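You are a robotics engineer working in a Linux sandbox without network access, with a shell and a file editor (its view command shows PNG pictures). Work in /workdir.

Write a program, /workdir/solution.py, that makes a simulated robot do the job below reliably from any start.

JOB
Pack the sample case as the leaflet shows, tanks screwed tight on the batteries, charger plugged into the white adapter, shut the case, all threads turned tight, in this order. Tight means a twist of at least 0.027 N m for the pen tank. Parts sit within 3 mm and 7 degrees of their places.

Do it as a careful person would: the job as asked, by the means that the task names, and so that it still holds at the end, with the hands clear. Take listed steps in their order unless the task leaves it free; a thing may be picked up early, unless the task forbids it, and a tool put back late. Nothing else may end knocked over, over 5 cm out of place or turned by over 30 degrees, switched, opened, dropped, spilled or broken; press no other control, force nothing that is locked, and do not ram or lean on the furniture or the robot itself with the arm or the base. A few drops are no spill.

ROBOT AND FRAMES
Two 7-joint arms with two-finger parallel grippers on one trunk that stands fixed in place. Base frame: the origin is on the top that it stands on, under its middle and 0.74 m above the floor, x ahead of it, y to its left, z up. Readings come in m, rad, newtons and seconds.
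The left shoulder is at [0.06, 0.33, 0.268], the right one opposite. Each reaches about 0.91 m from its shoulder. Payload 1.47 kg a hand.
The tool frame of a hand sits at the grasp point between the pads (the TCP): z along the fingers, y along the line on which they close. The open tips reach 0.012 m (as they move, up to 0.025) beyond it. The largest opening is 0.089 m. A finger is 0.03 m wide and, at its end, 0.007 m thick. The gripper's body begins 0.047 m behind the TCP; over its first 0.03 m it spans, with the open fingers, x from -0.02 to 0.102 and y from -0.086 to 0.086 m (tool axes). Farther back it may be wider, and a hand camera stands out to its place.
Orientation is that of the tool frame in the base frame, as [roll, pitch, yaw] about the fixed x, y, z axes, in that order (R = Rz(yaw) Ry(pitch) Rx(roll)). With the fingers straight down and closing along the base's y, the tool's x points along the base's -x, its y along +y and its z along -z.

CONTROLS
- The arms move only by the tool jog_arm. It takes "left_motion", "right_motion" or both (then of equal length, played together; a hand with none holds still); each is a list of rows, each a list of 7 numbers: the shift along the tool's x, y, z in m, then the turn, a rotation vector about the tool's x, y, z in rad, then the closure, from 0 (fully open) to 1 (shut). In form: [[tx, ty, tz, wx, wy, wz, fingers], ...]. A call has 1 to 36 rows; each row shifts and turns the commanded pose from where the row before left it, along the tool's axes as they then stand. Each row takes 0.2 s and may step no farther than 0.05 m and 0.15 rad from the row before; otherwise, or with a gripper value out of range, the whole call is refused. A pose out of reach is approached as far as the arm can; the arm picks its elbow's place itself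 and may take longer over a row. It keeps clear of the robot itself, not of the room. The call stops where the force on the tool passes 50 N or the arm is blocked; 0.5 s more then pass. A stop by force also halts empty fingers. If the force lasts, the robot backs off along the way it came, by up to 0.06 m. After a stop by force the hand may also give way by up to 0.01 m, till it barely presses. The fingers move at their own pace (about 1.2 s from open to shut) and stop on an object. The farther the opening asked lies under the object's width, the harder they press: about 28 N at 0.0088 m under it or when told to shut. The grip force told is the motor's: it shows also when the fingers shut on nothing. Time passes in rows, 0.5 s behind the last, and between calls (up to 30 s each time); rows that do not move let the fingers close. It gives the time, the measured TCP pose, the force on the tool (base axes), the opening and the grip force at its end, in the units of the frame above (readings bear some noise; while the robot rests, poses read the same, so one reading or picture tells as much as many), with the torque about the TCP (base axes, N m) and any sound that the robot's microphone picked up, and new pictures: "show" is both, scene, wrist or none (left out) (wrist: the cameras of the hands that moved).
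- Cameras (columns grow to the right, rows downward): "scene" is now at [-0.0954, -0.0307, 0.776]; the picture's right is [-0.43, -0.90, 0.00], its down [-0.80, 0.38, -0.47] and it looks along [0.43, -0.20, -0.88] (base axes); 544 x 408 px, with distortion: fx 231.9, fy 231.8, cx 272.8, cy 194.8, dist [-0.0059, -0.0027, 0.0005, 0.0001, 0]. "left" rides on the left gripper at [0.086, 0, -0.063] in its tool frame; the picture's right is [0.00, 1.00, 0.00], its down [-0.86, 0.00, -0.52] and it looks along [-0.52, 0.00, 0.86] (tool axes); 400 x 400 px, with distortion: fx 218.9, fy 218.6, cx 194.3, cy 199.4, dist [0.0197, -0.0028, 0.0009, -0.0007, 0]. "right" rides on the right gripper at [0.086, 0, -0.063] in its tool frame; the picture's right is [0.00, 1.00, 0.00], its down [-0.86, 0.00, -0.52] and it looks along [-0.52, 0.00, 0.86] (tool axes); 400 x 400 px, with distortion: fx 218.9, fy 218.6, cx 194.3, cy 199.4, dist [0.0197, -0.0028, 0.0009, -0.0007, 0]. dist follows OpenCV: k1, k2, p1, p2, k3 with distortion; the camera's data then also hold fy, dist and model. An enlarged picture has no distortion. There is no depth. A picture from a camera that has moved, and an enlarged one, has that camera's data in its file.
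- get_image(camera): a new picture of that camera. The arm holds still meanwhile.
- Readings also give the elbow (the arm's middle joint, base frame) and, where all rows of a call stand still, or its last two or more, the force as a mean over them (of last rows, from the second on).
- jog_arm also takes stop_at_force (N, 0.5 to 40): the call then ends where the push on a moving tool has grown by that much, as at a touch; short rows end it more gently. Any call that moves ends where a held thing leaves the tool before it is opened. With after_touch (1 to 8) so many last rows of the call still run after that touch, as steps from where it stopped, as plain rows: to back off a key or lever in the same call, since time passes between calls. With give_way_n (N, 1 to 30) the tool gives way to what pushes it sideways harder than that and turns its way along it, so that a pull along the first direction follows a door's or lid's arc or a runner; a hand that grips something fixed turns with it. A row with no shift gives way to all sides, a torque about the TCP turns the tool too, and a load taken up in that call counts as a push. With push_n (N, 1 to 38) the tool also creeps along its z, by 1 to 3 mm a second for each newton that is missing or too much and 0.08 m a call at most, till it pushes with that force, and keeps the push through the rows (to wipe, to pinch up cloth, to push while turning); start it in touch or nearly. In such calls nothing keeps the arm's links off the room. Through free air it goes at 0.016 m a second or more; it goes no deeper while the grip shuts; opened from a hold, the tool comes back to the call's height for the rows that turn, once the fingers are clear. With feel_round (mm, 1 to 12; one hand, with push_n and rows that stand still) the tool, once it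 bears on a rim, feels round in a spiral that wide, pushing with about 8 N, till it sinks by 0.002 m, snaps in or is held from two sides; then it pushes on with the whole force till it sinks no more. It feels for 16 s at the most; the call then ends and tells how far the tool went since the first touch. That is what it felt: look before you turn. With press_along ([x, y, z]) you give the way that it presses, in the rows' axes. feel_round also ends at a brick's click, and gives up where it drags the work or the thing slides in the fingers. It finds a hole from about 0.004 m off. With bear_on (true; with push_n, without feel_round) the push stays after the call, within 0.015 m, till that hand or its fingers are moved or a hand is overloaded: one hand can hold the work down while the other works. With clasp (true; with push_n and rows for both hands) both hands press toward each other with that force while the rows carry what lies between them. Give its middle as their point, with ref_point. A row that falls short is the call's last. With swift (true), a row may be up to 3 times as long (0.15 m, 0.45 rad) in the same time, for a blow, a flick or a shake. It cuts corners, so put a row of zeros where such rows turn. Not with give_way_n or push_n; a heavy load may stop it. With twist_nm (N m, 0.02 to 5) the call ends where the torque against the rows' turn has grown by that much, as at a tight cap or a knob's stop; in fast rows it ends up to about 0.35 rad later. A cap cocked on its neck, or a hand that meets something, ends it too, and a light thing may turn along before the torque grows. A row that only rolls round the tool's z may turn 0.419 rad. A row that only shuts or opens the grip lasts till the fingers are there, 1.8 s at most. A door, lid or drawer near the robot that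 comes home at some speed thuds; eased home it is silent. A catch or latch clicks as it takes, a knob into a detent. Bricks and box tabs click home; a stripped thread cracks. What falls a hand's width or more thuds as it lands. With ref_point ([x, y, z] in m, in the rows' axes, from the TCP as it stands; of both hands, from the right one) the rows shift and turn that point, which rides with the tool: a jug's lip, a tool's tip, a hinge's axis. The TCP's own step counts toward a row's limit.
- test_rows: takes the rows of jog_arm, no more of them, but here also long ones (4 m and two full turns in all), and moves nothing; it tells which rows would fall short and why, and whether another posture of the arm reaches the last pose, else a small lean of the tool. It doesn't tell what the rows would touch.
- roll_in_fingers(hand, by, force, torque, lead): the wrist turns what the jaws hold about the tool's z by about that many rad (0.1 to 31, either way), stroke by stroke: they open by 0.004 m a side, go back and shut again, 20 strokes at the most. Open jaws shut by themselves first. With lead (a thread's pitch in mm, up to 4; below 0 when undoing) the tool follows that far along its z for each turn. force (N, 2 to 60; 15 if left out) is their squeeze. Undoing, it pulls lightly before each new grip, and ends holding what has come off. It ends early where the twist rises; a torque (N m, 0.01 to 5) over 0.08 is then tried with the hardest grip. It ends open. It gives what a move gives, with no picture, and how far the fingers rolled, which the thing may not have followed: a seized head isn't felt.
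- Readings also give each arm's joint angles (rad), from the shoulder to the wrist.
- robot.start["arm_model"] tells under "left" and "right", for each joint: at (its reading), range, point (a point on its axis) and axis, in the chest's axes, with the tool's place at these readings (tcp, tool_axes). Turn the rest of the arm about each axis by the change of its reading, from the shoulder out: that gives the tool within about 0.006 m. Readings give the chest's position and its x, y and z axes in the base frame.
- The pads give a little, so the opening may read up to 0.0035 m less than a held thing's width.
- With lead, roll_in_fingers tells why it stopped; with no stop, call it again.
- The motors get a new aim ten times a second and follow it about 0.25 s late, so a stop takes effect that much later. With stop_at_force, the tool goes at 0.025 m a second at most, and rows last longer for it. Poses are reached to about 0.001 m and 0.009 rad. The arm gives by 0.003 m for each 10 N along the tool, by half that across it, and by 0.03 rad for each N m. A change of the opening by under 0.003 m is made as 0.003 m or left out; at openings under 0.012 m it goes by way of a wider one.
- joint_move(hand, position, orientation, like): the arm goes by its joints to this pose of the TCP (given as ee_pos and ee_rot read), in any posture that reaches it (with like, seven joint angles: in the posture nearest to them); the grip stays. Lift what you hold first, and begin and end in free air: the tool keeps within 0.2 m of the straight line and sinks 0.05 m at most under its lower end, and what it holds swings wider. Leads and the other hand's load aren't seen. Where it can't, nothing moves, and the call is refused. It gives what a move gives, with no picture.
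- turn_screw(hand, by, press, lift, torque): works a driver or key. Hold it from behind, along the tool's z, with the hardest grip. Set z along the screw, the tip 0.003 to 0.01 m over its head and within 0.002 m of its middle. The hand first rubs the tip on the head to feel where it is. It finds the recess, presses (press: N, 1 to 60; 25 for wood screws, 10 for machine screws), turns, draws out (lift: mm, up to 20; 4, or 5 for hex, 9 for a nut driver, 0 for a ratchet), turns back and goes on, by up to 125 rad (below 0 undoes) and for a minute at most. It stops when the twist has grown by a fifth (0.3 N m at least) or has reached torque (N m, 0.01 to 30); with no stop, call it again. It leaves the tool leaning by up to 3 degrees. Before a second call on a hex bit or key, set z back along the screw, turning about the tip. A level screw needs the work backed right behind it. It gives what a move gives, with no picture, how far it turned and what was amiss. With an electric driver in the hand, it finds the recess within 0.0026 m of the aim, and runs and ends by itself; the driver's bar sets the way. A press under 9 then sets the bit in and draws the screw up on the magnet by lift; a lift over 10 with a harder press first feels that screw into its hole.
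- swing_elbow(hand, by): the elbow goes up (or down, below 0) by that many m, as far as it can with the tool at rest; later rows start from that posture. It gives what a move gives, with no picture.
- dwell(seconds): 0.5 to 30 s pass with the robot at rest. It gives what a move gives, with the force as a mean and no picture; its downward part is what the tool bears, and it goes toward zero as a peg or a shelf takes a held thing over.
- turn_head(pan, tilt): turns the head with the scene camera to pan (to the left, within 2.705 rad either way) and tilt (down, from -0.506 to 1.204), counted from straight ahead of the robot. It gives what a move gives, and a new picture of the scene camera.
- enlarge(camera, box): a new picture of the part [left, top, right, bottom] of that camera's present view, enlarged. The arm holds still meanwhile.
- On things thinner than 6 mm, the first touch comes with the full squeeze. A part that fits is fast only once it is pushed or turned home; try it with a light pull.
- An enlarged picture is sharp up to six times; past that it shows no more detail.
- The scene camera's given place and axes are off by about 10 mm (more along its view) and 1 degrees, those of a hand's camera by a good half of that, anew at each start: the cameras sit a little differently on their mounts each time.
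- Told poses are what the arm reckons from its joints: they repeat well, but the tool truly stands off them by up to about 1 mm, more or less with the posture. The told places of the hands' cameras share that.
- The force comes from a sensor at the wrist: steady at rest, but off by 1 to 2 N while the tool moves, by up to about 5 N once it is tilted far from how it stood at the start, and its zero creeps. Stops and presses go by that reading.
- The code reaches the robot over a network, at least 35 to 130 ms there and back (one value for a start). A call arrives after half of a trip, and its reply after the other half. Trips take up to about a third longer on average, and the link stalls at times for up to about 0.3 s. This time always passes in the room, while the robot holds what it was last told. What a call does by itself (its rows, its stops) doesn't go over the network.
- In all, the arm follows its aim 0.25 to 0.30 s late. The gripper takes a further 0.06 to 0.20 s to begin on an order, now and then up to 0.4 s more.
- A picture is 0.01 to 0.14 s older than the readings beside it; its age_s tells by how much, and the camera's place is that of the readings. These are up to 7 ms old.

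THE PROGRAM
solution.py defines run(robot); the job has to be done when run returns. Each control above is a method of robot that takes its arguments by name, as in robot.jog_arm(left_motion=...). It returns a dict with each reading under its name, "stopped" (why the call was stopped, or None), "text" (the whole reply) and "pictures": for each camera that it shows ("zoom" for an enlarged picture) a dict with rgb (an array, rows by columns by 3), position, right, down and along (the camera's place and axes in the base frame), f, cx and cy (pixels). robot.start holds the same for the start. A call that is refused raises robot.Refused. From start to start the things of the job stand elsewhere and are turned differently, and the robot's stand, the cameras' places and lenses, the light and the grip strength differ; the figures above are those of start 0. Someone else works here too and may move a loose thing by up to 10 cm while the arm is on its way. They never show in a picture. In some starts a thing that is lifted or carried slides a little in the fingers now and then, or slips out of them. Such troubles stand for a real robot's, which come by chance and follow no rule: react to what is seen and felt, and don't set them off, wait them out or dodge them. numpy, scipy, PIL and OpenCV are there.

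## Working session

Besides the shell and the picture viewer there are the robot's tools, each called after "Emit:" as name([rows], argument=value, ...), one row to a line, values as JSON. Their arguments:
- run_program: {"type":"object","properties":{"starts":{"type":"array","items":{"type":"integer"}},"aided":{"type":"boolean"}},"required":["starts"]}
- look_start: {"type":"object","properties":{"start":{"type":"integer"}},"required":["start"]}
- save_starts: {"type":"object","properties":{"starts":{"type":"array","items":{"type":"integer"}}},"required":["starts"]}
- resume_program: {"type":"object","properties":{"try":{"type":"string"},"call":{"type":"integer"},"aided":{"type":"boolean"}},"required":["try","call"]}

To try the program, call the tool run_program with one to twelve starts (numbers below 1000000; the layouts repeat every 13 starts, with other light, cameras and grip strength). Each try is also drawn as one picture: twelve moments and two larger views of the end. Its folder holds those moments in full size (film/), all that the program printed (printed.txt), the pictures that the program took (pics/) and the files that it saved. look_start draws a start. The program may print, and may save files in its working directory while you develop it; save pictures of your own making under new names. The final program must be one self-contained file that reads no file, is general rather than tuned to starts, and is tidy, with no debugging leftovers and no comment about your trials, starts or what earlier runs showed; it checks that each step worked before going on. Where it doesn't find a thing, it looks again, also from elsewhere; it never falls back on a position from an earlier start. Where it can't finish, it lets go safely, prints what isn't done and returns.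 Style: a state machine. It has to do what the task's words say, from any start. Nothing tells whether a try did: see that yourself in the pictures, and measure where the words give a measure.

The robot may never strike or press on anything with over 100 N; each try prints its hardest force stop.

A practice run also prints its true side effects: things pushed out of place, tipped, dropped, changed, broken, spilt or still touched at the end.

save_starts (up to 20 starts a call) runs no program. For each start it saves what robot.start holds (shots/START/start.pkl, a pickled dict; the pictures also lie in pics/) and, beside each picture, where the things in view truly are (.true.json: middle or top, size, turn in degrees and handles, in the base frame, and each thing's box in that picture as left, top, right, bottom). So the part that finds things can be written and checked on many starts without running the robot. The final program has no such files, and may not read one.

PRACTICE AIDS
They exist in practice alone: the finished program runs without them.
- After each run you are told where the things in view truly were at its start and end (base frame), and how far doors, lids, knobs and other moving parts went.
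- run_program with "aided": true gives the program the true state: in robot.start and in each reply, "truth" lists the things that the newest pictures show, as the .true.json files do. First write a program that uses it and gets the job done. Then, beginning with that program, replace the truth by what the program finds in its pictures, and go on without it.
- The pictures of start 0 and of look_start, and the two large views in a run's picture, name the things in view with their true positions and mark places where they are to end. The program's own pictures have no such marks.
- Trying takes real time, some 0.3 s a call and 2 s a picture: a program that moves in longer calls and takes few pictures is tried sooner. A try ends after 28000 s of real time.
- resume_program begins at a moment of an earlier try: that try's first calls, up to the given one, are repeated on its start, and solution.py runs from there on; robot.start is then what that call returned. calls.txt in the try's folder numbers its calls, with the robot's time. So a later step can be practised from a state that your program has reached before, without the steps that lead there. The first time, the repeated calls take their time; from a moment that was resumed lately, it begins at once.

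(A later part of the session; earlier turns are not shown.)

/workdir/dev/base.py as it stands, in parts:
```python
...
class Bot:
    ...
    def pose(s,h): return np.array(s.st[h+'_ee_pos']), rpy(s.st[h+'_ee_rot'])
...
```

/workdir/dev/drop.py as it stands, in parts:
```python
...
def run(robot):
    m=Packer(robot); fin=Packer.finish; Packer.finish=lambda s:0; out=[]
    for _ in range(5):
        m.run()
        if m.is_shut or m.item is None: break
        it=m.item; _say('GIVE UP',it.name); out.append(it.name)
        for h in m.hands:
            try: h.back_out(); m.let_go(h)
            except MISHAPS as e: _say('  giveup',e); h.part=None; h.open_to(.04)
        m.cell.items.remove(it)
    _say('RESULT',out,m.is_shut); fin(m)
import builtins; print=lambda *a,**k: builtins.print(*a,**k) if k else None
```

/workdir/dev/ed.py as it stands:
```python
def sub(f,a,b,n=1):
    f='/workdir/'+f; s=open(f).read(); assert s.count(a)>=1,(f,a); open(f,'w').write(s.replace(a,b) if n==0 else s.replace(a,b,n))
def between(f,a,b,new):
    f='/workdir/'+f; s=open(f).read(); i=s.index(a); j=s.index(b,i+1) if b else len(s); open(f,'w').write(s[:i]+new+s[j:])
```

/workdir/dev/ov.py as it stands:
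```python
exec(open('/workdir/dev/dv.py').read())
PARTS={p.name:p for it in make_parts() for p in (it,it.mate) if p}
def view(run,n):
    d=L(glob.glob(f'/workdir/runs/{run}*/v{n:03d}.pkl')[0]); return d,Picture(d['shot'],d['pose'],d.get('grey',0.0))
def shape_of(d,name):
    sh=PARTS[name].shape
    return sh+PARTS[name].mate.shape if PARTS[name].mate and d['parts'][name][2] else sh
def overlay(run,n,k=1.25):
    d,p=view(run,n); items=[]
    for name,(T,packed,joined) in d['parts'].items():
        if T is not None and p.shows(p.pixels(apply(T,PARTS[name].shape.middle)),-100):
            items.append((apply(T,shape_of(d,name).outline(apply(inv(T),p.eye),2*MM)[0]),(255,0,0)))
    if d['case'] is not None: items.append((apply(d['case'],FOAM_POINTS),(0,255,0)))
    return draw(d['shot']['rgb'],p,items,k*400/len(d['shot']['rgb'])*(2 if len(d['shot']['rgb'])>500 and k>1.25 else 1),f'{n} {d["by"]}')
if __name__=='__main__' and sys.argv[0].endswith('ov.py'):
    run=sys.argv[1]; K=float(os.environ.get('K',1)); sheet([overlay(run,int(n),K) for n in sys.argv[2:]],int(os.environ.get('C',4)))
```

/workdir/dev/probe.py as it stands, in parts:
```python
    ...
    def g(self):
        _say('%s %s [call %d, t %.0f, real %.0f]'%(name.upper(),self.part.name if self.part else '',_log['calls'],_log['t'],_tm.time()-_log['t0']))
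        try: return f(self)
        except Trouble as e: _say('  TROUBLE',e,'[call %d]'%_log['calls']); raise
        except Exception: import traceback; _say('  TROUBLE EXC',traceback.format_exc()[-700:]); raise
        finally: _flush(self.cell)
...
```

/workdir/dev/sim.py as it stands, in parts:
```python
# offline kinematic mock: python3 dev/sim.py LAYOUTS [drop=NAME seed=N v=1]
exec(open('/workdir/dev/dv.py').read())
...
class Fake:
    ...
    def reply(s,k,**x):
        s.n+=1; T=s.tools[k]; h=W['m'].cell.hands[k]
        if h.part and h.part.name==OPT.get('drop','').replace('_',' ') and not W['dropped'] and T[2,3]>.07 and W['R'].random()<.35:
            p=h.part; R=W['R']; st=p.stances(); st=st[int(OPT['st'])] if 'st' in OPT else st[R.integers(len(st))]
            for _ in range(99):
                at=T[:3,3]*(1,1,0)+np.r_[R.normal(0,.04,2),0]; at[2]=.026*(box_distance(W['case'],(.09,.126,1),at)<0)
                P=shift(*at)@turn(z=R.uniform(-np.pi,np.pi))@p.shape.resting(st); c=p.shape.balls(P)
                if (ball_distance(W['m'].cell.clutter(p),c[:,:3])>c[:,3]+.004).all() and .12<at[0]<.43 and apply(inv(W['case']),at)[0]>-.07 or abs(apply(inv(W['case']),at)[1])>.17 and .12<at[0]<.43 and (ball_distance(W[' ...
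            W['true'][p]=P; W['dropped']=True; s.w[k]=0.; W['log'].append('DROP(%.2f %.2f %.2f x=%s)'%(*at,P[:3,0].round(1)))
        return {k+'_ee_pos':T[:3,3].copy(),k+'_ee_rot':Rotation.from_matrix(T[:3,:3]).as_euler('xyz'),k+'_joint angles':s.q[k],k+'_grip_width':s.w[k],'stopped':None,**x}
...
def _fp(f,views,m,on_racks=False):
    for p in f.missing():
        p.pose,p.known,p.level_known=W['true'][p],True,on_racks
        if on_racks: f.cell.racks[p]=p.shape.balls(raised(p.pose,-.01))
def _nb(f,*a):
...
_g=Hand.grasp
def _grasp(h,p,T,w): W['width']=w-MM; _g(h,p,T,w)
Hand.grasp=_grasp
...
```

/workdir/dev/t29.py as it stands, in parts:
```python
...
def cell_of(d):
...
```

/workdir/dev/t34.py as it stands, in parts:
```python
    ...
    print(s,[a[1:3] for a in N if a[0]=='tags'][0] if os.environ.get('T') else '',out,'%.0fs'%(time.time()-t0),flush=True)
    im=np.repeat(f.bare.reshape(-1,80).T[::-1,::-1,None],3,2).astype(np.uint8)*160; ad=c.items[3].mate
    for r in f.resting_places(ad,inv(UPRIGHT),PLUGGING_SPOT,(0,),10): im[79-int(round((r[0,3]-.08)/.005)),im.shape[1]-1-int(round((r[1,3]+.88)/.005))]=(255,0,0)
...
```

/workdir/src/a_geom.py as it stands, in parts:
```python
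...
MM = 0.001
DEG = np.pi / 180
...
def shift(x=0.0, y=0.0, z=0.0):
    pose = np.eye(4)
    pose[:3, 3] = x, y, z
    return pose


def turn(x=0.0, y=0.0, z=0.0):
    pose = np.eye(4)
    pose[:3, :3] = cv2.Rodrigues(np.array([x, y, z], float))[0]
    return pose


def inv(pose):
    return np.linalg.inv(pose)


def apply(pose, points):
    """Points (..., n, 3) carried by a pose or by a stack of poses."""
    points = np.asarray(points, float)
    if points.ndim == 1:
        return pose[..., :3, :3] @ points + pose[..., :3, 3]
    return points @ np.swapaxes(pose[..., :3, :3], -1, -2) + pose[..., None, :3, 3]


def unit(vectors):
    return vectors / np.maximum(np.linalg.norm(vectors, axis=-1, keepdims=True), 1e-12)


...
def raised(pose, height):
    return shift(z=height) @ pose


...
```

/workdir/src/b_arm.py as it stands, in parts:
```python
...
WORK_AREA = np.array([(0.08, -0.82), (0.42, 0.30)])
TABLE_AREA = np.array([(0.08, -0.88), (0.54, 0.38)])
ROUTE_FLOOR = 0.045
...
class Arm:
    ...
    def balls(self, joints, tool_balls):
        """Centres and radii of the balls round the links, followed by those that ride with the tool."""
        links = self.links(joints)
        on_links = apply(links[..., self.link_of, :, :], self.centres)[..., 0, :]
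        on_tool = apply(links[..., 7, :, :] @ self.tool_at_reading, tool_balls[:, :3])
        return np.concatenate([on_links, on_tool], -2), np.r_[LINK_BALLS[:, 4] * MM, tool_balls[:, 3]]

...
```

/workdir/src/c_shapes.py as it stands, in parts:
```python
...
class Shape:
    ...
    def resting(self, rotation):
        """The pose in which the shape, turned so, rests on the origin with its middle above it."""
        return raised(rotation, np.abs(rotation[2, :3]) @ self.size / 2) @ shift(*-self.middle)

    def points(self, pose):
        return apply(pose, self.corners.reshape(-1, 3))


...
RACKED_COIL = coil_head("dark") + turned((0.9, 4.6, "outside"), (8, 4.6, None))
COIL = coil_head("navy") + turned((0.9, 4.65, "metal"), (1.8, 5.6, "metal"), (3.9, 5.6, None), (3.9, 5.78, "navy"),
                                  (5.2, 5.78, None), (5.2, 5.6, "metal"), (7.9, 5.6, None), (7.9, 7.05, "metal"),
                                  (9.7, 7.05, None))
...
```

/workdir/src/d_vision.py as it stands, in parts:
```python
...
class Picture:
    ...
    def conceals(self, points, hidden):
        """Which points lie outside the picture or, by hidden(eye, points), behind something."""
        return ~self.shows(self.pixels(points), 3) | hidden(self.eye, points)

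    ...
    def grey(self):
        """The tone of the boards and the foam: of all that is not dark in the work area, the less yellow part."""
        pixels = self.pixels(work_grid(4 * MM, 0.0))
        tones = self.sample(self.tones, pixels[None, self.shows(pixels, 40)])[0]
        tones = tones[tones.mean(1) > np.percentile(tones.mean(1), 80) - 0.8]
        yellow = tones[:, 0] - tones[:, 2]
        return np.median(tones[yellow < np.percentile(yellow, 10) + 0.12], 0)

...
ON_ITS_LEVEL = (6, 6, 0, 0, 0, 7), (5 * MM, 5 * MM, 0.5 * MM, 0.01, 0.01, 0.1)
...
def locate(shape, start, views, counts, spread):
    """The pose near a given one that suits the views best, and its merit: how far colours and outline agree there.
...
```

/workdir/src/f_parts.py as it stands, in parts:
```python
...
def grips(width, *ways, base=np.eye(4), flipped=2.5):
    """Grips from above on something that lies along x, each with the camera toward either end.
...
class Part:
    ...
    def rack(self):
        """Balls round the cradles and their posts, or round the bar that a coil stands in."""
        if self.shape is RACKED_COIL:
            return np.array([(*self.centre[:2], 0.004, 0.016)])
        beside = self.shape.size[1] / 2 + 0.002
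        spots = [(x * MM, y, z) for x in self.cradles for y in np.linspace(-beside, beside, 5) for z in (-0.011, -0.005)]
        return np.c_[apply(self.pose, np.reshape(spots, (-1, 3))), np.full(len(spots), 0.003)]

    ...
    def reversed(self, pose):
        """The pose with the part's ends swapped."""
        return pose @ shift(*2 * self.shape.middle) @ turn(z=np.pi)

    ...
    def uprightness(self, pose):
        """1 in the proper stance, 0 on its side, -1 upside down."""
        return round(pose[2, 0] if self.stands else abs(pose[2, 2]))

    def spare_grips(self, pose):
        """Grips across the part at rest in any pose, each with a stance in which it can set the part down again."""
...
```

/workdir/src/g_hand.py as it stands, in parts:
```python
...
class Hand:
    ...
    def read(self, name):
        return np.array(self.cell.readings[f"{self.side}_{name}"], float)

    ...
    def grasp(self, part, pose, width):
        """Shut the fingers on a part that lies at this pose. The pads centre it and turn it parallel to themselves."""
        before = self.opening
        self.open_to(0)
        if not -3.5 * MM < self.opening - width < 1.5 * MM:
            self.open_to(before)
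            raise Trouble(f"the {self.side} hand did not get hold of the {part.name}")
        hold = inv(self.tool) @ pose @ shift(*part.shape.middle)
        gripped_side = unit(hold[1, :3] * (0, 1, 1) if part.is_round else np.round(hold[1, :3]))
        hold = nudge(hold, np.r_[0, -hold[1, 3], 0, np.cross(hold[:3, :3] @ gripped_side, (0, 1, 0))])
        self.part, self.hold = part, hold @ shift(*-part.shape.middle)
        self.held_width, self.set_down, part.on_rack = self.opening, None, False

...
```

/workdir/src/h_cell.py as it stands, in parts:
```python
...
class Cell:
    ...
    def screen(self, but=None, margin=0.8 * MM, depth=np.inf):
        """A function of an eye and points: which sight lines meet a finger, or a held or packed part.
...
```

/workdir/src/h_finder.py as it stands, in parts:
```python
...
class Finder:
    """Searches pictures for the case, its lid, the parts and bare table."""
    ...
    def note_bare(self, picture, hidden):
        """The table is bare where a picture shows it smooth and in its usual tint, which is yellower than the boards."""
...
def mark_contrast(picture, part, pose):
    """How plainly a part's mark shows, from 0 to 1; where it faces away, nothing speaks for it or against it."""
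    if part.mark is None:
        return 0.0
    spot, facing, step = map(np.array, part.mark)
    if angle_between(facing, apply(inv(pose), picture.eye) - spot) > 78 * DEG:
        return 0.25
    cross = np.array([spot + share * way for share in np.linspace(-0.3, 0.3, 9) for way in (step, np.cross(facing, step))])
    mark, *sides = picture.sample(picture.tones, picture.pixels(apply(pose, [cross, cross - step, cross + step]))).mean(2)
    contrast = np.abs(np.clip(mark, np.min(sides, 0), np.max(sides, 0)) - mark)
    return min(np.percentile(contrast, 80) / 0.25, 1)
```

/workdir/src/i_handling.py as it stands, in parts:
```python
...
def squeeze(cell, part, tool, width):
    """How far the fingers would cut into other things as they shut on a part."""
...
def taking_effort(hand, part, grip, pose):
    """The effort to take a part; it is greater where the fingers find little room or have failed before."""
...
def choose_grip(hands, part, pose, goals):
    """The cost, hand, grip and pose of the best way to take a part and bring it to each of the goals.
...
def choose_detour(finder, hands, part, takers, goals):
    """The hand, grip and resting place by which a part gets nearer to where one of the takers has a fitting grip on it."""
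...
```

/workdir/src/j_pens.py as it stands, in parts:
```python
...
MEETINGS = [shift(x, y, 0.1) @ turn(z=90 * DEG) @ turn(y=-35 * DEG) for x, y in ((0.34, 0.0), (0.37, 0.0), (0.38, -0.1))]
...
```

```bash
cd /workdir; cat > dev/t40.py <<'E'
# survey marks at the true poses, both ends
exec(open('/workdir/dev/t29.py').read())
for dirn in sorted(glob.glob('/workdir/runs/03[246]*')):
    run=dirn.split('/')[-1]; d0,_=view(run,12); c=cell_of(d0); out=''
    for name in('white battery','purple battery','white adapter'):
        part=next(q for q in c.parts if q.name==name); r=[]
        if part.pose is None: continue
        for n in range(7,11):
            d,p=view(run,n)
            if d['by']!='visit': continue
            h=cell_of({**d,'parts':{k:(None,False,False) for k in d['parts']}}).screen(margin=2*MM)
            if p.conceals(part.shape.points(part.pose),h).mean()<.1:
                r.append('%.2f/%.2f'%tuple(mark_contrast(p,part,locate(part.shape,T,[(p,h)],*ON_ITS_LEVEL)[0]) for T in(part.pose,part.reversed(part.pose))))
        out+=' | '+' '.join(r)
    print(run[-2:],out,flush=True)
E
python3 dev/t40.py; K=1 C=2 python3 dev/ov.py 036_start54 35 36
```

```text
39  | 0.65/0.01 | 1.00/0.01 | 1.00/0.25
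40  | 0.72/0.02 | 1.00/0.00 | 1.00/0.25
41  | 0.49/0.03 | 1.00/0.00 | 1.00/0.25
43  | 0.67/0.01 | 1.00/0.00 | 1.00/0.25
44  | 0.72/0.02 | 1.00/0.05 | 1.00/0.25
45  | 0.67/0.00 | 1.00/0.03 | 1.00/0.25
47  | 0.52/0.01 | 1.00/0.02 | 1.00/0.25
50  | 0.60/0.00 | 1.00/0.03 | 1.00/0.25
41  | 0.54/0.01 | 1.00/0.01 | 1.00/0.25
42  | 0.61/0.01 | 1.00/0.00 | 1.00/0.25
46  | 0.63/0.00 | 1.00/0.07 | 1.00/0.25
47  | 0.52/0.02 | 1.00/0.00 | 1.00/0.25
48  | 0.64/0.00 | 1.00/0.05 | 1.00/0.25
49  | 0.66/0.01 | 1.00/0.06 | 1.00/0.25 1.00/0.25
51  | 0.28/0.01 | 1.00/0.00 | 1.00/0.25
60  | 0.36/0.01 | 1.00/0.00 | 0.84/0.25
52  | 0.62/0.02 | 1.00/0.05 | 1.00/0.25
53  | 0.75/0.01 | 1.00/0.00 | 1.00/0.25
54  | 0.58/0.00 | 1.00/0.02 | 1.00/0.25 1.00/0.25
55  | 0.63/0.01 | 1.00/0.03 | 1.00/0.25
56  | 0.67/0.01 | 1.00/0.04 | 1.00/0.25
57  | 0.69/0.02 | 1.00/0.01 | 1.00/0.25
```

View /workdir/pics/m1.png

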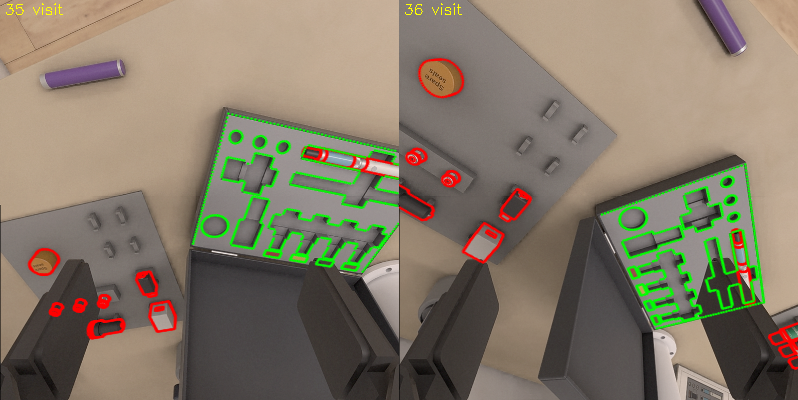

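```bash
cd /workdir; python3 - <<'E'
exec(open('dev/ed.py').read())
sub('src/b_arm.py','(0.54, 0.38)])','(0.56, 0.38)])')
sub('src/h_finder.py','        return 0.25\n','        return 0.35\n')
between('dev/t34.py','    im=np.repeat',None,'')
E
cat > dev/t41.py <<'E'
exec(open('/workdir/dev/t29.py').read())
for dirn in sorted(glob.glob('/workdir/runs/03[246]*')):
    run=dirn.split('/')[-1]; seen=set(); out=[]
    for n in range(7,11):
        d,p=view(run,n)
        if d['by']=='visit' and d['side'] not in seen: seen.add(d['side']); out.append(np.abs(p.grey()).max())
    print(run[-2:],np.round(out,3),end='; ')
E
python3 dev/t41.py; echo; (VS=7,8,9,10 python3 dev/t34.py 036 52 53 54 55 56 57 > /tmp/a.txt 2>&1 &  VS=7,8,9,10 python3 dev/t34.py 034 41 46 47 49 51 60 > /tmp/b.txt 2>&1; wait); cat /tmp/a.txt /tmp/b.txt
```

```text
39 [0.003 0.004]; 40 [0.003 0.007]; 41 [0.003 0.003]; 43 [0.004 0.004]; 44 [0.003 0.004]; 45 [0.004 0.004]; 47 [0.003 0.003]; 50 [0.004 0.004]; 41 [0.003 0.002]; 42 [0.004 0.005]; 46 [0.005 0.005]; 47 [0.003 0.004]; 48 [0.003 0.004]; 49 [0.004 0.003]; 51 [0.002 0.005]; 60 [0.003 0.002]; 52 [0.003 0.001]; 53 [0.004 0.005]; 54 [0.004 0.003]; 55 [0.004 0.004]; 56 [0.002 0.006]; 57 [0.003 0.005]; 
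52   wh 0.80 pu 0.65 ca 0.84/0.84 ch 0.77/0.62 re 0.76 ye 0.94 gr 0.66 br 0.80 ti 0.85 co 0.84 co 0.83 co 0.81 ta 0.83 ta 0.79 wh 0.99 39s
53   wh 0.87 pu 0.76 ca 0.74/0.74 ch 0.73/0.72 re 0.78 ye 0.91 gr 0.78 br 0.82 ti 0.82 co 0.81 co 0.77 co 0.73 ta 0.81 ta 0.80 wh 0.94 39s
54   wh 0.84 pu 0.79 ca 0.79/0.79 ch 0.67/0.42 re 0.82 ye 0.87 gr 0.83 br 0.85 ti 0.81 co 0.86 co 0.81 co 0.79 ta 0.83 ta 0.79 wh 0.95 39s
55   wh 0.85 pu 0.80 ca 0.80/0.80 ch 0.80/0.66 re 0.85 ye 0.90 gr 0.80 br 0.81 ti 0.84 co 0.84 co 0.78 co 0.73 ta 0.84 ta 0.82 wh 0.98 40s
56   wh 0.87 pu 0.79 ca 0.78/0.75 ch 0.72/0.68 re 0.85 ye 0.92 gr 0.85 br 0.80 ti 0.82 co 0.82 co 0.78 co 0.76 ta 0.75 ta 0.72 wh 0.98 41s
57   wh 0.83 pu 0.80 ca 0.69/0.68 ch 0.74/0.37 re 0.85 ye 0.86 gr 0.82 br 0.83 ti 0.79 co 0.86 co 0.84 co 0.77 ta 0.75 ta 0.71 wh 0.92 41s
41   wh 0.85 pu 0.87 ca 0.77/0.77 ch 0.70/0.38 re 0.88 ye 0.86 gr 0.89 br 0.83 ti 0.78 co 0.81 co 0.80 co 0.79 ta 0.82 ta 0.78 wh 0.97 40s
46   wh 0.91 pu 0.86 ca 0.71/0.70 ch 0.67/0.66 re 0.84 ye 0.92 gr 0.81 br 0.82 ti 0.80 co 0.83 co 0.80 co 0.71 ta 0.87 ta 0.80 wh 1.00 42s
47   wh 0.84 pu 0.73 ca 0.75/0.65 ch 0.74/0.67 re 0.81 ye 0.87 gr 0.80 br 0.78 ti 0.80 co 0.84 co 0.81 co 0.79 ta 0.78 ta 0.73 wh 0.92 39s
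49   wh 0.91 pu 0.71 ca 0.84/0.84 ch 0.71/0.64 re 0.78 ye 0.89 gr 0.76 br 0.81 ti 0.83 co 0.83 co 0.82 co 0.81 ta 0.78 ta 0.75 wh 0.95 37s
51   wh 0.87 pu 0.71 ca 0.69/0.58 ch 0.72/0.71 re 0.76 ye 0.73 gr 0.75 br 0.77 ti 0.81 co 0.79 co 0.77 co 0.75 ta 0.84 ta 0.84 wh 0.98 43s
60   wh 0.84 pu 0.83 ca 0.74/0.68 ch 0.90/0.74 re 0.83 ye 0.91 gr 0.85 br 0.87 ti 0.82 co 0.83 co 0.83 co 0.82 ta 0.80 ta 0.75 wh 0.93 40s
```

```bash
cd /workdir; python3 - <<'E'
exec(open('dev/ed.py').read())
sub('dev/sim.py','''p.pose,p.known,p.level_known=W['true'][p],True,on_racks
        if on_racks: f.cell.racks[p]=p.shape.balls(raised(p.pose,-.01))''','''p.pose,p.known,p.level_known,p.on_rack=W['true'][p],True,on_racks,on_racks
        if on_racks: f.cell.racks[p]=p.rack()''')
sub('dev/sim.py',"p=h.part; R=W['R'];","p=h.part; p.shape=COIL if p.shape is RACKED_COIL else p.shape; R=W['R'];")
sub('dev/sim.py',"W['width']=w-MM","W['width']=w-.3*MM")
sub('dev/drop.py',"        m.cell.items.remove(it)\n","        m.cell.items.remove(it); m.item=m.part=None; m.troubles=[]; m.steps=[]\n")
E
(python3 dev/sim.py 0 1 2 3 4 5 6 > /tmp/a.txt 2>&1 & python3 dev/sim.py 7 8 9 10 11 12 > /tmp/b.txt 2>&1; wait); cat /tmp/a.txt /tmp/b.txt; (python3 dev/sim.py 0 1 2 3 4 5 6 drop=coil_2 st=2 > /tmp/a.txt 2>&1 & python3 dev/sim.py 7 8 9 10 11 12 drop=coil_2 st=2 > /tmp/b.txt 2>&1; wait); cat /tmp/a.txt /tmp/b.txt
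```

```text
0 OK tan:r whi:r tan:r pur:r car:r whi:r* down whi:l cha:l red:r yel:r gre:r bro:r tin:l coi:l coi:l coi:r | gap 9 ('pick', 'white adapter') calls 423 moves 181 14s
1 OK tan:r whi:r tan:r pur:r car:r whi:l cha:l red:r yel:r gre:r bro:r tin:l coi:r coi:r coi:r | gap 12 ('place', 'charger') calls 395 moves 163 11s
2 OK tan:r whi:r tan:r pur:r car:r whi:l cha:r red:r yel:r gre:r bro:r tin:r coi:l coi:r coi:r | gap 7 ('pick', 'charger') calls 421 moves 189 13s
3 OK tan:r whi:r tan:r pur:r car:r whi:l cha:l red:r yel:r gre:r bro:r tin:l coi:l coi:l coi:r | gap 12 ('place', 'charger') calls 412 moves 180 11s
4 OK tan:r whi:r tan:r pur:r car:r whi:l cha:l red:r yel:r gre:r bro:r tin:l coi:l coi:r coi:r | gap 12 ('place', 'charger') calls 398 moves 166 12s
5 OK tan:r whi:r tan:r pur:r car:r whi:l cha:l red:r yel:r gre:r bro:r tin:l coi:l coi:l coi:r | gap 12 ('place', 'charger') calls 391 moves 159 12s
6 OK tan:r whi:r tan:r pur:r car:r whi:l cha:l red:r yel:r gre:r bro:r tin:l coi:l coi:r coi:r | gap 11 ('pick', 'green bottle') calls 392 moves 160 12s
7 OK tan:r whi:r tan:r pur:r car:r whi:l cha:l red:r yel:r gre:r bro:r tin:l coi:r coi:r coi:r | gap 12 ('place', 'charger') calls 398 moves 166 13s
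8 OK OPEN tan:r whi:r tan:r pur:r car:l whi:l cha:l red:r yel:r gre:r bro:r tin:l coi:l coi:l coi:l | gap 7 ('place', 'tin') calls 408 moves 170 12s
9 OK tan:r whi:r tan:r pur:r car:r whi:l cha:l red:r yel:r gre:r bro:r tin:l coi:l coi:r coi:r | gap 12 ('place', 'charger') calls 410 moves 178 12s
10 OK tan:r whi:r tan:r pur:r car:r whi:l cha:l red:r yel:r gre:r bro:r tin:l coi:l coi:l coi:l | gap 10 ('pick', 'charger') calls 407 moves 175 12s
11 OK tan:r whi:r tan:r pur:r car:r whi:l cha:l red:r yel:r gre:r bro:r tin:l coi:l coi:l coi:r | gap 8 ('pick', 'car adapter') calls 390 moves 158 13s
12 OK tan:r whi:r tan:r pur:r car:r whi:l cha:l red:r yel:r gre:r bro:r tin:l coi:l coi:r coi:r | gap 12 ('place', 'charger') calls 399 moves 167 12s
0 OK DROP(0.35 0.03 0.00 x=[0.1 1.  0. ]) place!the coil 2 slipped out of the left hand coi:r* down coi:l coi:r | gap 9 ('pick', 'white adapter') calls 459 moves 199 18s
1 OK DROP(0.28 -0.17 0.03 x=[ 0.9 -0.5  0. ]) place!the coil 2 slipped out of the right hand coi:l* down coi:r* down coi:l | gap 10 ('put_down', 'coil 2') calls 451 moves 191 17s
2 OK DROP(0.29 0.18 0.00 x=[-0.4 -0.9  0. ]) pick!the coil 2 slipped out of the right hand coi:- coi:r* down coi:r* down | gap 7 ('pick', 'charger') calls 472 moves 212 16s
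3 OK DROP(0.24 0.16 0.00 x=[-0.1  1.   0. ]) pick!the coil 2 slipped out of the left hand coi:- coi:r* down coi:r* down | gap 12 ('place', 'charger') calls 459 moves 199 15s
4 OK DROP(0.24 -0.14 0.03 x=[-0.3  0.9  0. ]) place!the coil 2 slipped out of the right hand coi:r* down coi:l coi:r | gap 12 ('place', 'charger') calls 437 moves 184 15s
5 OK DROP(0.37 -0.19 0.00 x=[ 0.8 -0.5  0. ]) place!the coil 2 slipped out of the left hand coi:r* down coi:l coi:r | gap 12 ('place', 'charger') calls 433 moves 180 14s
6 OK DROP(0.19 -0.03 0.00 x=[0.5 0.9 0. ]) place!the coil 2 slipped out of the right hand coi:l* down coi:r* down coi:l | gap 11 ('pick', 'green bottle') calls 447 moves 187 16s
7 OK DROP(0.35 -0.17 0.03 x=[-1. -0.  0.]) place!the coil 2 slipped out of the right hand coi:l* down coi:r* down coi:l | gap 9 ('put_down', 'coil 2') calls 458 moves 195 17s
8 OK DROP(0.32 0.09 0.00 x=[ 1.  -0.1  0. ]) pick!the coil 2 slipped out of the left hand coi:- coi:r* down coi:l coi:l | gap 7 ('place', 'tin') calls 448 moves 192 15s
9 OK DROP(0.33 -0.05 0.00 x=[ 1.  -0.1  0. ]) place!the coil 2 slipped out of the right hand coi:r* down coi:l coi:r | gap 12 ('place', 'charger') calls 451 moves 201 15s
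10 OK DROP(0.34 -0.07 0.00 x=[-0.5  0.9  0. ]) place!the coil 2 slipped out of the left hand coi:r* down coi:l* down coi:l | gap 10 ('pick', 'charger') calls 454 moves 194 17s
11 OK DROP(0.24 0.12 0.00 x=[-1.  -0.2  0. ]) pick!the coil 2 slipped out of the left hand coi:- coi:r* down coi:r* down | gap 8 ('pick', 'car adapter') calls 435 moves 175 17s
12 OK DROP(0.24 0.14 0.00 x=[-0.4 -0.9  0. ]) pick!the coil 2 slipped out of the right hand coi:- coi:r* down coi:r* down | gap 12 ('place', 'charger') calls 452 moves 192 17s
```

```bash
cd /workdir; cat > dev/t42.py <<'E'
# detour planning in a real state: t42.py RUN_start view NAME overviews...
exec(open('/workdir/dev/t29.py').read())
run,n,name=sys.argv[1],int(sys.argv[2]),sys.argv[3].replace('_',' '); s=int(run[-2:]); _m=mock; mock=lambda _: _m(s)
d,p=view(run,n); c=cell_of(d); c.lid_angle=98*DEG; f=Finder(c); c0=cell_of(view(run,12)[0])
for q in c0.parts:
    if q.known: c.racks[q.name]=q.rack()
for k in map(int,sys.argv[4:]):
    dd,pp=view(run,k); f.note_bare(pp,cell_of(dd).screen(margin=2*MM))
part=next(q for q in c.parts if q.name==name); part.shape=COIL if part.shape is RACKED_COIL else part.shape
for h in c.hands.values(): h.part=None
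if os.environ.get('P'): x,y,a=eval(os.environ['P']); part.pose=shift(x,y)@turn(z=a*DEG)@part.shape.resting(np.eye(4))
part.known=True; H=list(c.hands.values()); goals=[c.case@part.seat] if part.mate is None and part.seat is not None else [MEETINGS[0]]
takers=H if 'tank' not in name and 'batt' not in name else [H[1]]
print('pose',part.centre,part.pose[:3,0]); r=choose_grip(takers,part,part.pose,goals); print('direct',r[0],r[1] and r[1].side)
O=sorted([(g.drawback+taking_effort(h,part,g,part.pose)-3*part.uprightness(st),h.side,g.width,part.uprightness(st),squeeze(c,part,part.pose@g.pose,g.width)*1e3,(part.pose@g.pose)[:3,2].round(2).tolist()) for g,st in part.spare_grips(part.pose) for h in H])
for o in O[:8]: print('  ',*[round(x,3) if isinstance(x,float) else x for x in o])
t0=time.time(); r=choose_detour(f,H,part,takers,goals); print('detour',r and (r[0].side,r[1].width,(part.pose@r[1].pose)[:3,2],r[2][:3,3],r[2][:3,0]),time.time()-t0)
E
P="(.268,.182,-45)" python3 dev/t42.py 036_start52 114 coil_3 7 8 9 10 107 111;  python3 dev/t42.py 036_start52 114 coil_3 7 8 9 10 107 111; python3 dev/t42.py 036_start56 30 tank_2 7 8 9 10 27; python3 dev/t42.py 036_start53 30 tank_2 7 8 9 10 27
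```

```text
pose [0.268  0.182  0.0072] [ 0.7071 -0.7071  0.    ]
direct inf None
   -1.621 right 0.014 1 0.21 [-0.59, 0.59, -0.54]
   -1.501 left 0.014 1 0.21 [-0.59, 0.59, -0.54]
   -0.519 right 0.014 1 0.41 [-0.62, 0.62, -0.47]
   -0.502 left 0.014 1 0.41 [-0.62, 0.62, -0.47]
   0.7 right 0.014 0 -0.0 [0.0, 0.0, -1.0]
   0.78 right 0.021 0 -0.0 [-0.0, 0.0, -1.0]
   0.861 right 0.021 0 -0.0 [0.0, -0.0, -1.0]
   1.01 right 0.014 0 -0.0 [-0.0, -0.0, -1.0]
detour ('right', np.float64(0.014400000000000007), array([-0.593 ,  0.593 , -0.5446]), array([ 0.27  ,  0.185 , -0.0009]), array([-0.,  0.,  1.])) 1.5641729831695557
pose [0.2721 0.1004 0.0128] [-0.0452 -0.9983 -0.0361]
direct inf None
   0.711 right 0.021 0 -0.0 [0.0, 0.0, -1.0]
   0.839 left 0.021 0 -0.0 [0.0, 0.0, -1.0]
   0.951 right 0.021 0 -0.0 [-0.0, -0.0, -1.0]
   1.039 left 0.021 0 -0.0 [-0.0, -0.0, -1.0]
   1.084 right 0.014 0 -0.0 [0.0, -0.0, -1.0]
   1.128 right 0.021 0 -0.0 [-0.34, 0.02, -0.94]
   1.165 left 0.014 0 -0.0 [-0.0, 0.0, -1.0]
   1.175 left 0.021 0 -0.0 [-0.34, 0.02, -0.94]
detour ('right', np.float64(0.021150000000000002), array([ 0.,  0., -1.]), array([0.2815, 0.185 , 0.0072]), array([-1., -0.,  0.])) 1.6436829566955566
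pose [ 0.295  -0.0183  0.0108] [ 0.1539  0.9881 -0.0049]
direct 11.428884896477088 right
   3.379 left 0.014 1 2.968 [-0.09, -0.57, -0.82]
   3.616 right 0.014 1 3.119 [0.09, 0.57, -0.82]
   3.737 left 0.014 1 3.119 [0.09, 0.57, -0.82]
   3.741 right 0.014 1 2.968 [-0.09, -0.57, -0.82]
   4.882 right 0.014 1 2.968 [-0.09, -0.57, -0.82]
   5.115 left 0.014 1 2.968 [-0.09, -0.57, -0.82]
   7.383 left 0.014 1 4.231 [-0.05, -0.34, -0.94]
   7.922 right 0.014 1 4.231 [-0.05, -0.34, -0.94]
detour ('left', np.float64(0.014100000000000014), array([-0.0883, -0.5667, -0.8192]), array([0.38  , 0.0088, 0.007 ]), array([-0., -1.,  0.])) 1.1232318878173828
pose [ 0.304  -0.007   0.0108] [-0.2192  0.9757 -0.0022]
direct 2.859567010604187 right
   -0.46 right 0.014 1 0.779 [-0.13, 0.56, -0.82]
   -0.43 left 0.014 1 0.312 [0.08, -0.34, -0.94]
   -0.414 right 0.014 1 0.312 [0.08, -0.34, -0.94]
   -0.334 left 0.014 1 0.779 [-0.13, 0.56, -0.82]
   1.386 left 0.014 1 0.779 [-0.13, 0.56, -0.82]
   1.521 right 0.014 1 0.779 [-0.13, 0.56, -0.82]
   8.147 right 0.014 1 4.609 [-0.07, 0.33, -0.94]
   8.407 left 0.014 1 4.609 [-0.07, 0.33, -0.94]
detour ('right', np.float64(0.014100000000000005), array([-0.1257,  0.5596, -0.8192]), array([ 0.2963, -0.07  ,  0.007 ]), array([1., 0., 0.])) 1.0887606143951416
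```

```bash
cd /workdir; python3 - <<'E'
exec(open('dev/ed.py').read())
sub('src/g_hand.py','''        gripped_side = unit(hold[1, :3] * (0, 1, 1) if part.is_round else np.round(hold[1, :3]))
''','''        across, chief = hold[1, :3], np.abs(hold[1, :3]).argmax()
        gripped_side = unit(across * ((0, 1, 1) if part.is_round and chief else np.eye(3)[chief]))
''')
E
cat >> dev/t42.py <<'E'
if os.environ.get('A'):
    R=np.vstack(list(c.racks.values())); Q=apply(inv(part.pose),R[:,:3])*1e3; print(Q[(np.abs(Q[:,1])<22)&(Q[:,2]>0)&(np.abs(Q[:,0]-30)<50)].round(0))
    for place in range(-15,16,5): print(place,[round(squeeze(c,part,part.pose@grips(14,(place+28.7,3,lean))[0].pose,.014)*1e3,1) for lean in(-50,-42,-30,0,30,42,50)])
E
A=1 python3 dev/t42.py 036_start56 30 tank_2 7 8 9 10 27 | tail -22
```

```text
   3.616 right 0.014 1 3.119 [0.09, 0.57, -0.82]
   3.737 left 0.014 1 3.119 [0.09, 0.57, -0.82]
   3.741 right 0.014 1 2.968 [-0.09, -0.57, -0.82]
   4.882 right 0.014 1 2.968 [-0.09, -0.57, -0.82]
   5.115 left 0.014 1 2.968 [-0.09, -0.57, -0.82]
   7.383 left 0.014 1 4.231 [-0.05, -0.34, -0.94]
   7.922 right 0.014 1 4.231 [-0.05, -0.34, -0.94]
detour ('left', np.float64(0.014100000000000014), array([-0.0883, -0.5667, -0.8192]), array([0.38  , 0.0088, 0.007 ]), array([-0., -1.,  0.])) 1.1822049617767334
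[[ 28.  16.   4.]
 [ 27.  21.   4.]
 [ 65.  18.   4.]
 [ 30. -21.   4.]
 [ 30. -16.   4.]
 [ 67. -19.   4.]
 [ 67. -14.   4.]]
-15 [np.float64(-0.0), np.float64(-0.0), np.float64(-0.0), np.float64(4.6), np.float64(5.0), np.float64(5.0), np.float64(5.0)]
-10 [np.float64(-0.0), np.float64(-0.0), np.float64(-0.0), np.float64(5.0), np.float64(5.0), np.float64(5.0), np.float64(5.0)]
-5 [np.float64(-0.0), np.float64(-0.0), np.float64(1.5), np.float64(5.0), np.float64(4.8), np.float64(4.7), np.float64(4.6)]
0 [np.float64(1.5), np.float64(2.2), np.float64(3.8), np.float64(5.0), np.float64(3.7), np.float64(2.1), np.float64(1.4)]
5 [np.float64(4.8), np.float64(4.9), np.float64(5.0), np.float64(5.0), np.float64(1.4), np.float64(-0.0), np.float64(-0.0)]
10 [np.float64(5.0), np.float64(5.0), np.float64(5.0), np.float64(5.0), np.float64(-0.0), np.float64(-0.0), np.float64(-0.0)]
15 [np.float64(5.0), np.float64(4.9), np.float64(4.8), np.float64(4.5), np.float64(0.4), np.float64(1.2), np.float64(1.7)]
```

```bash
cd /workdir && wc -l src/*.py
```

```text
   127 src/a_geom.py
   216 src/b_arm.py
   160 src/c_shapes.py
   285 src/d_vision.py
    75 src/e_models.py
   149 src/f_parts.py
   231 src/g_hand.py
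   169 src/h_cell.py
   246 src/h_finder.py
   175 src/i_handling.py
   280 src/j_pens.py
   247 src/m_machine.py
  2360 total
```

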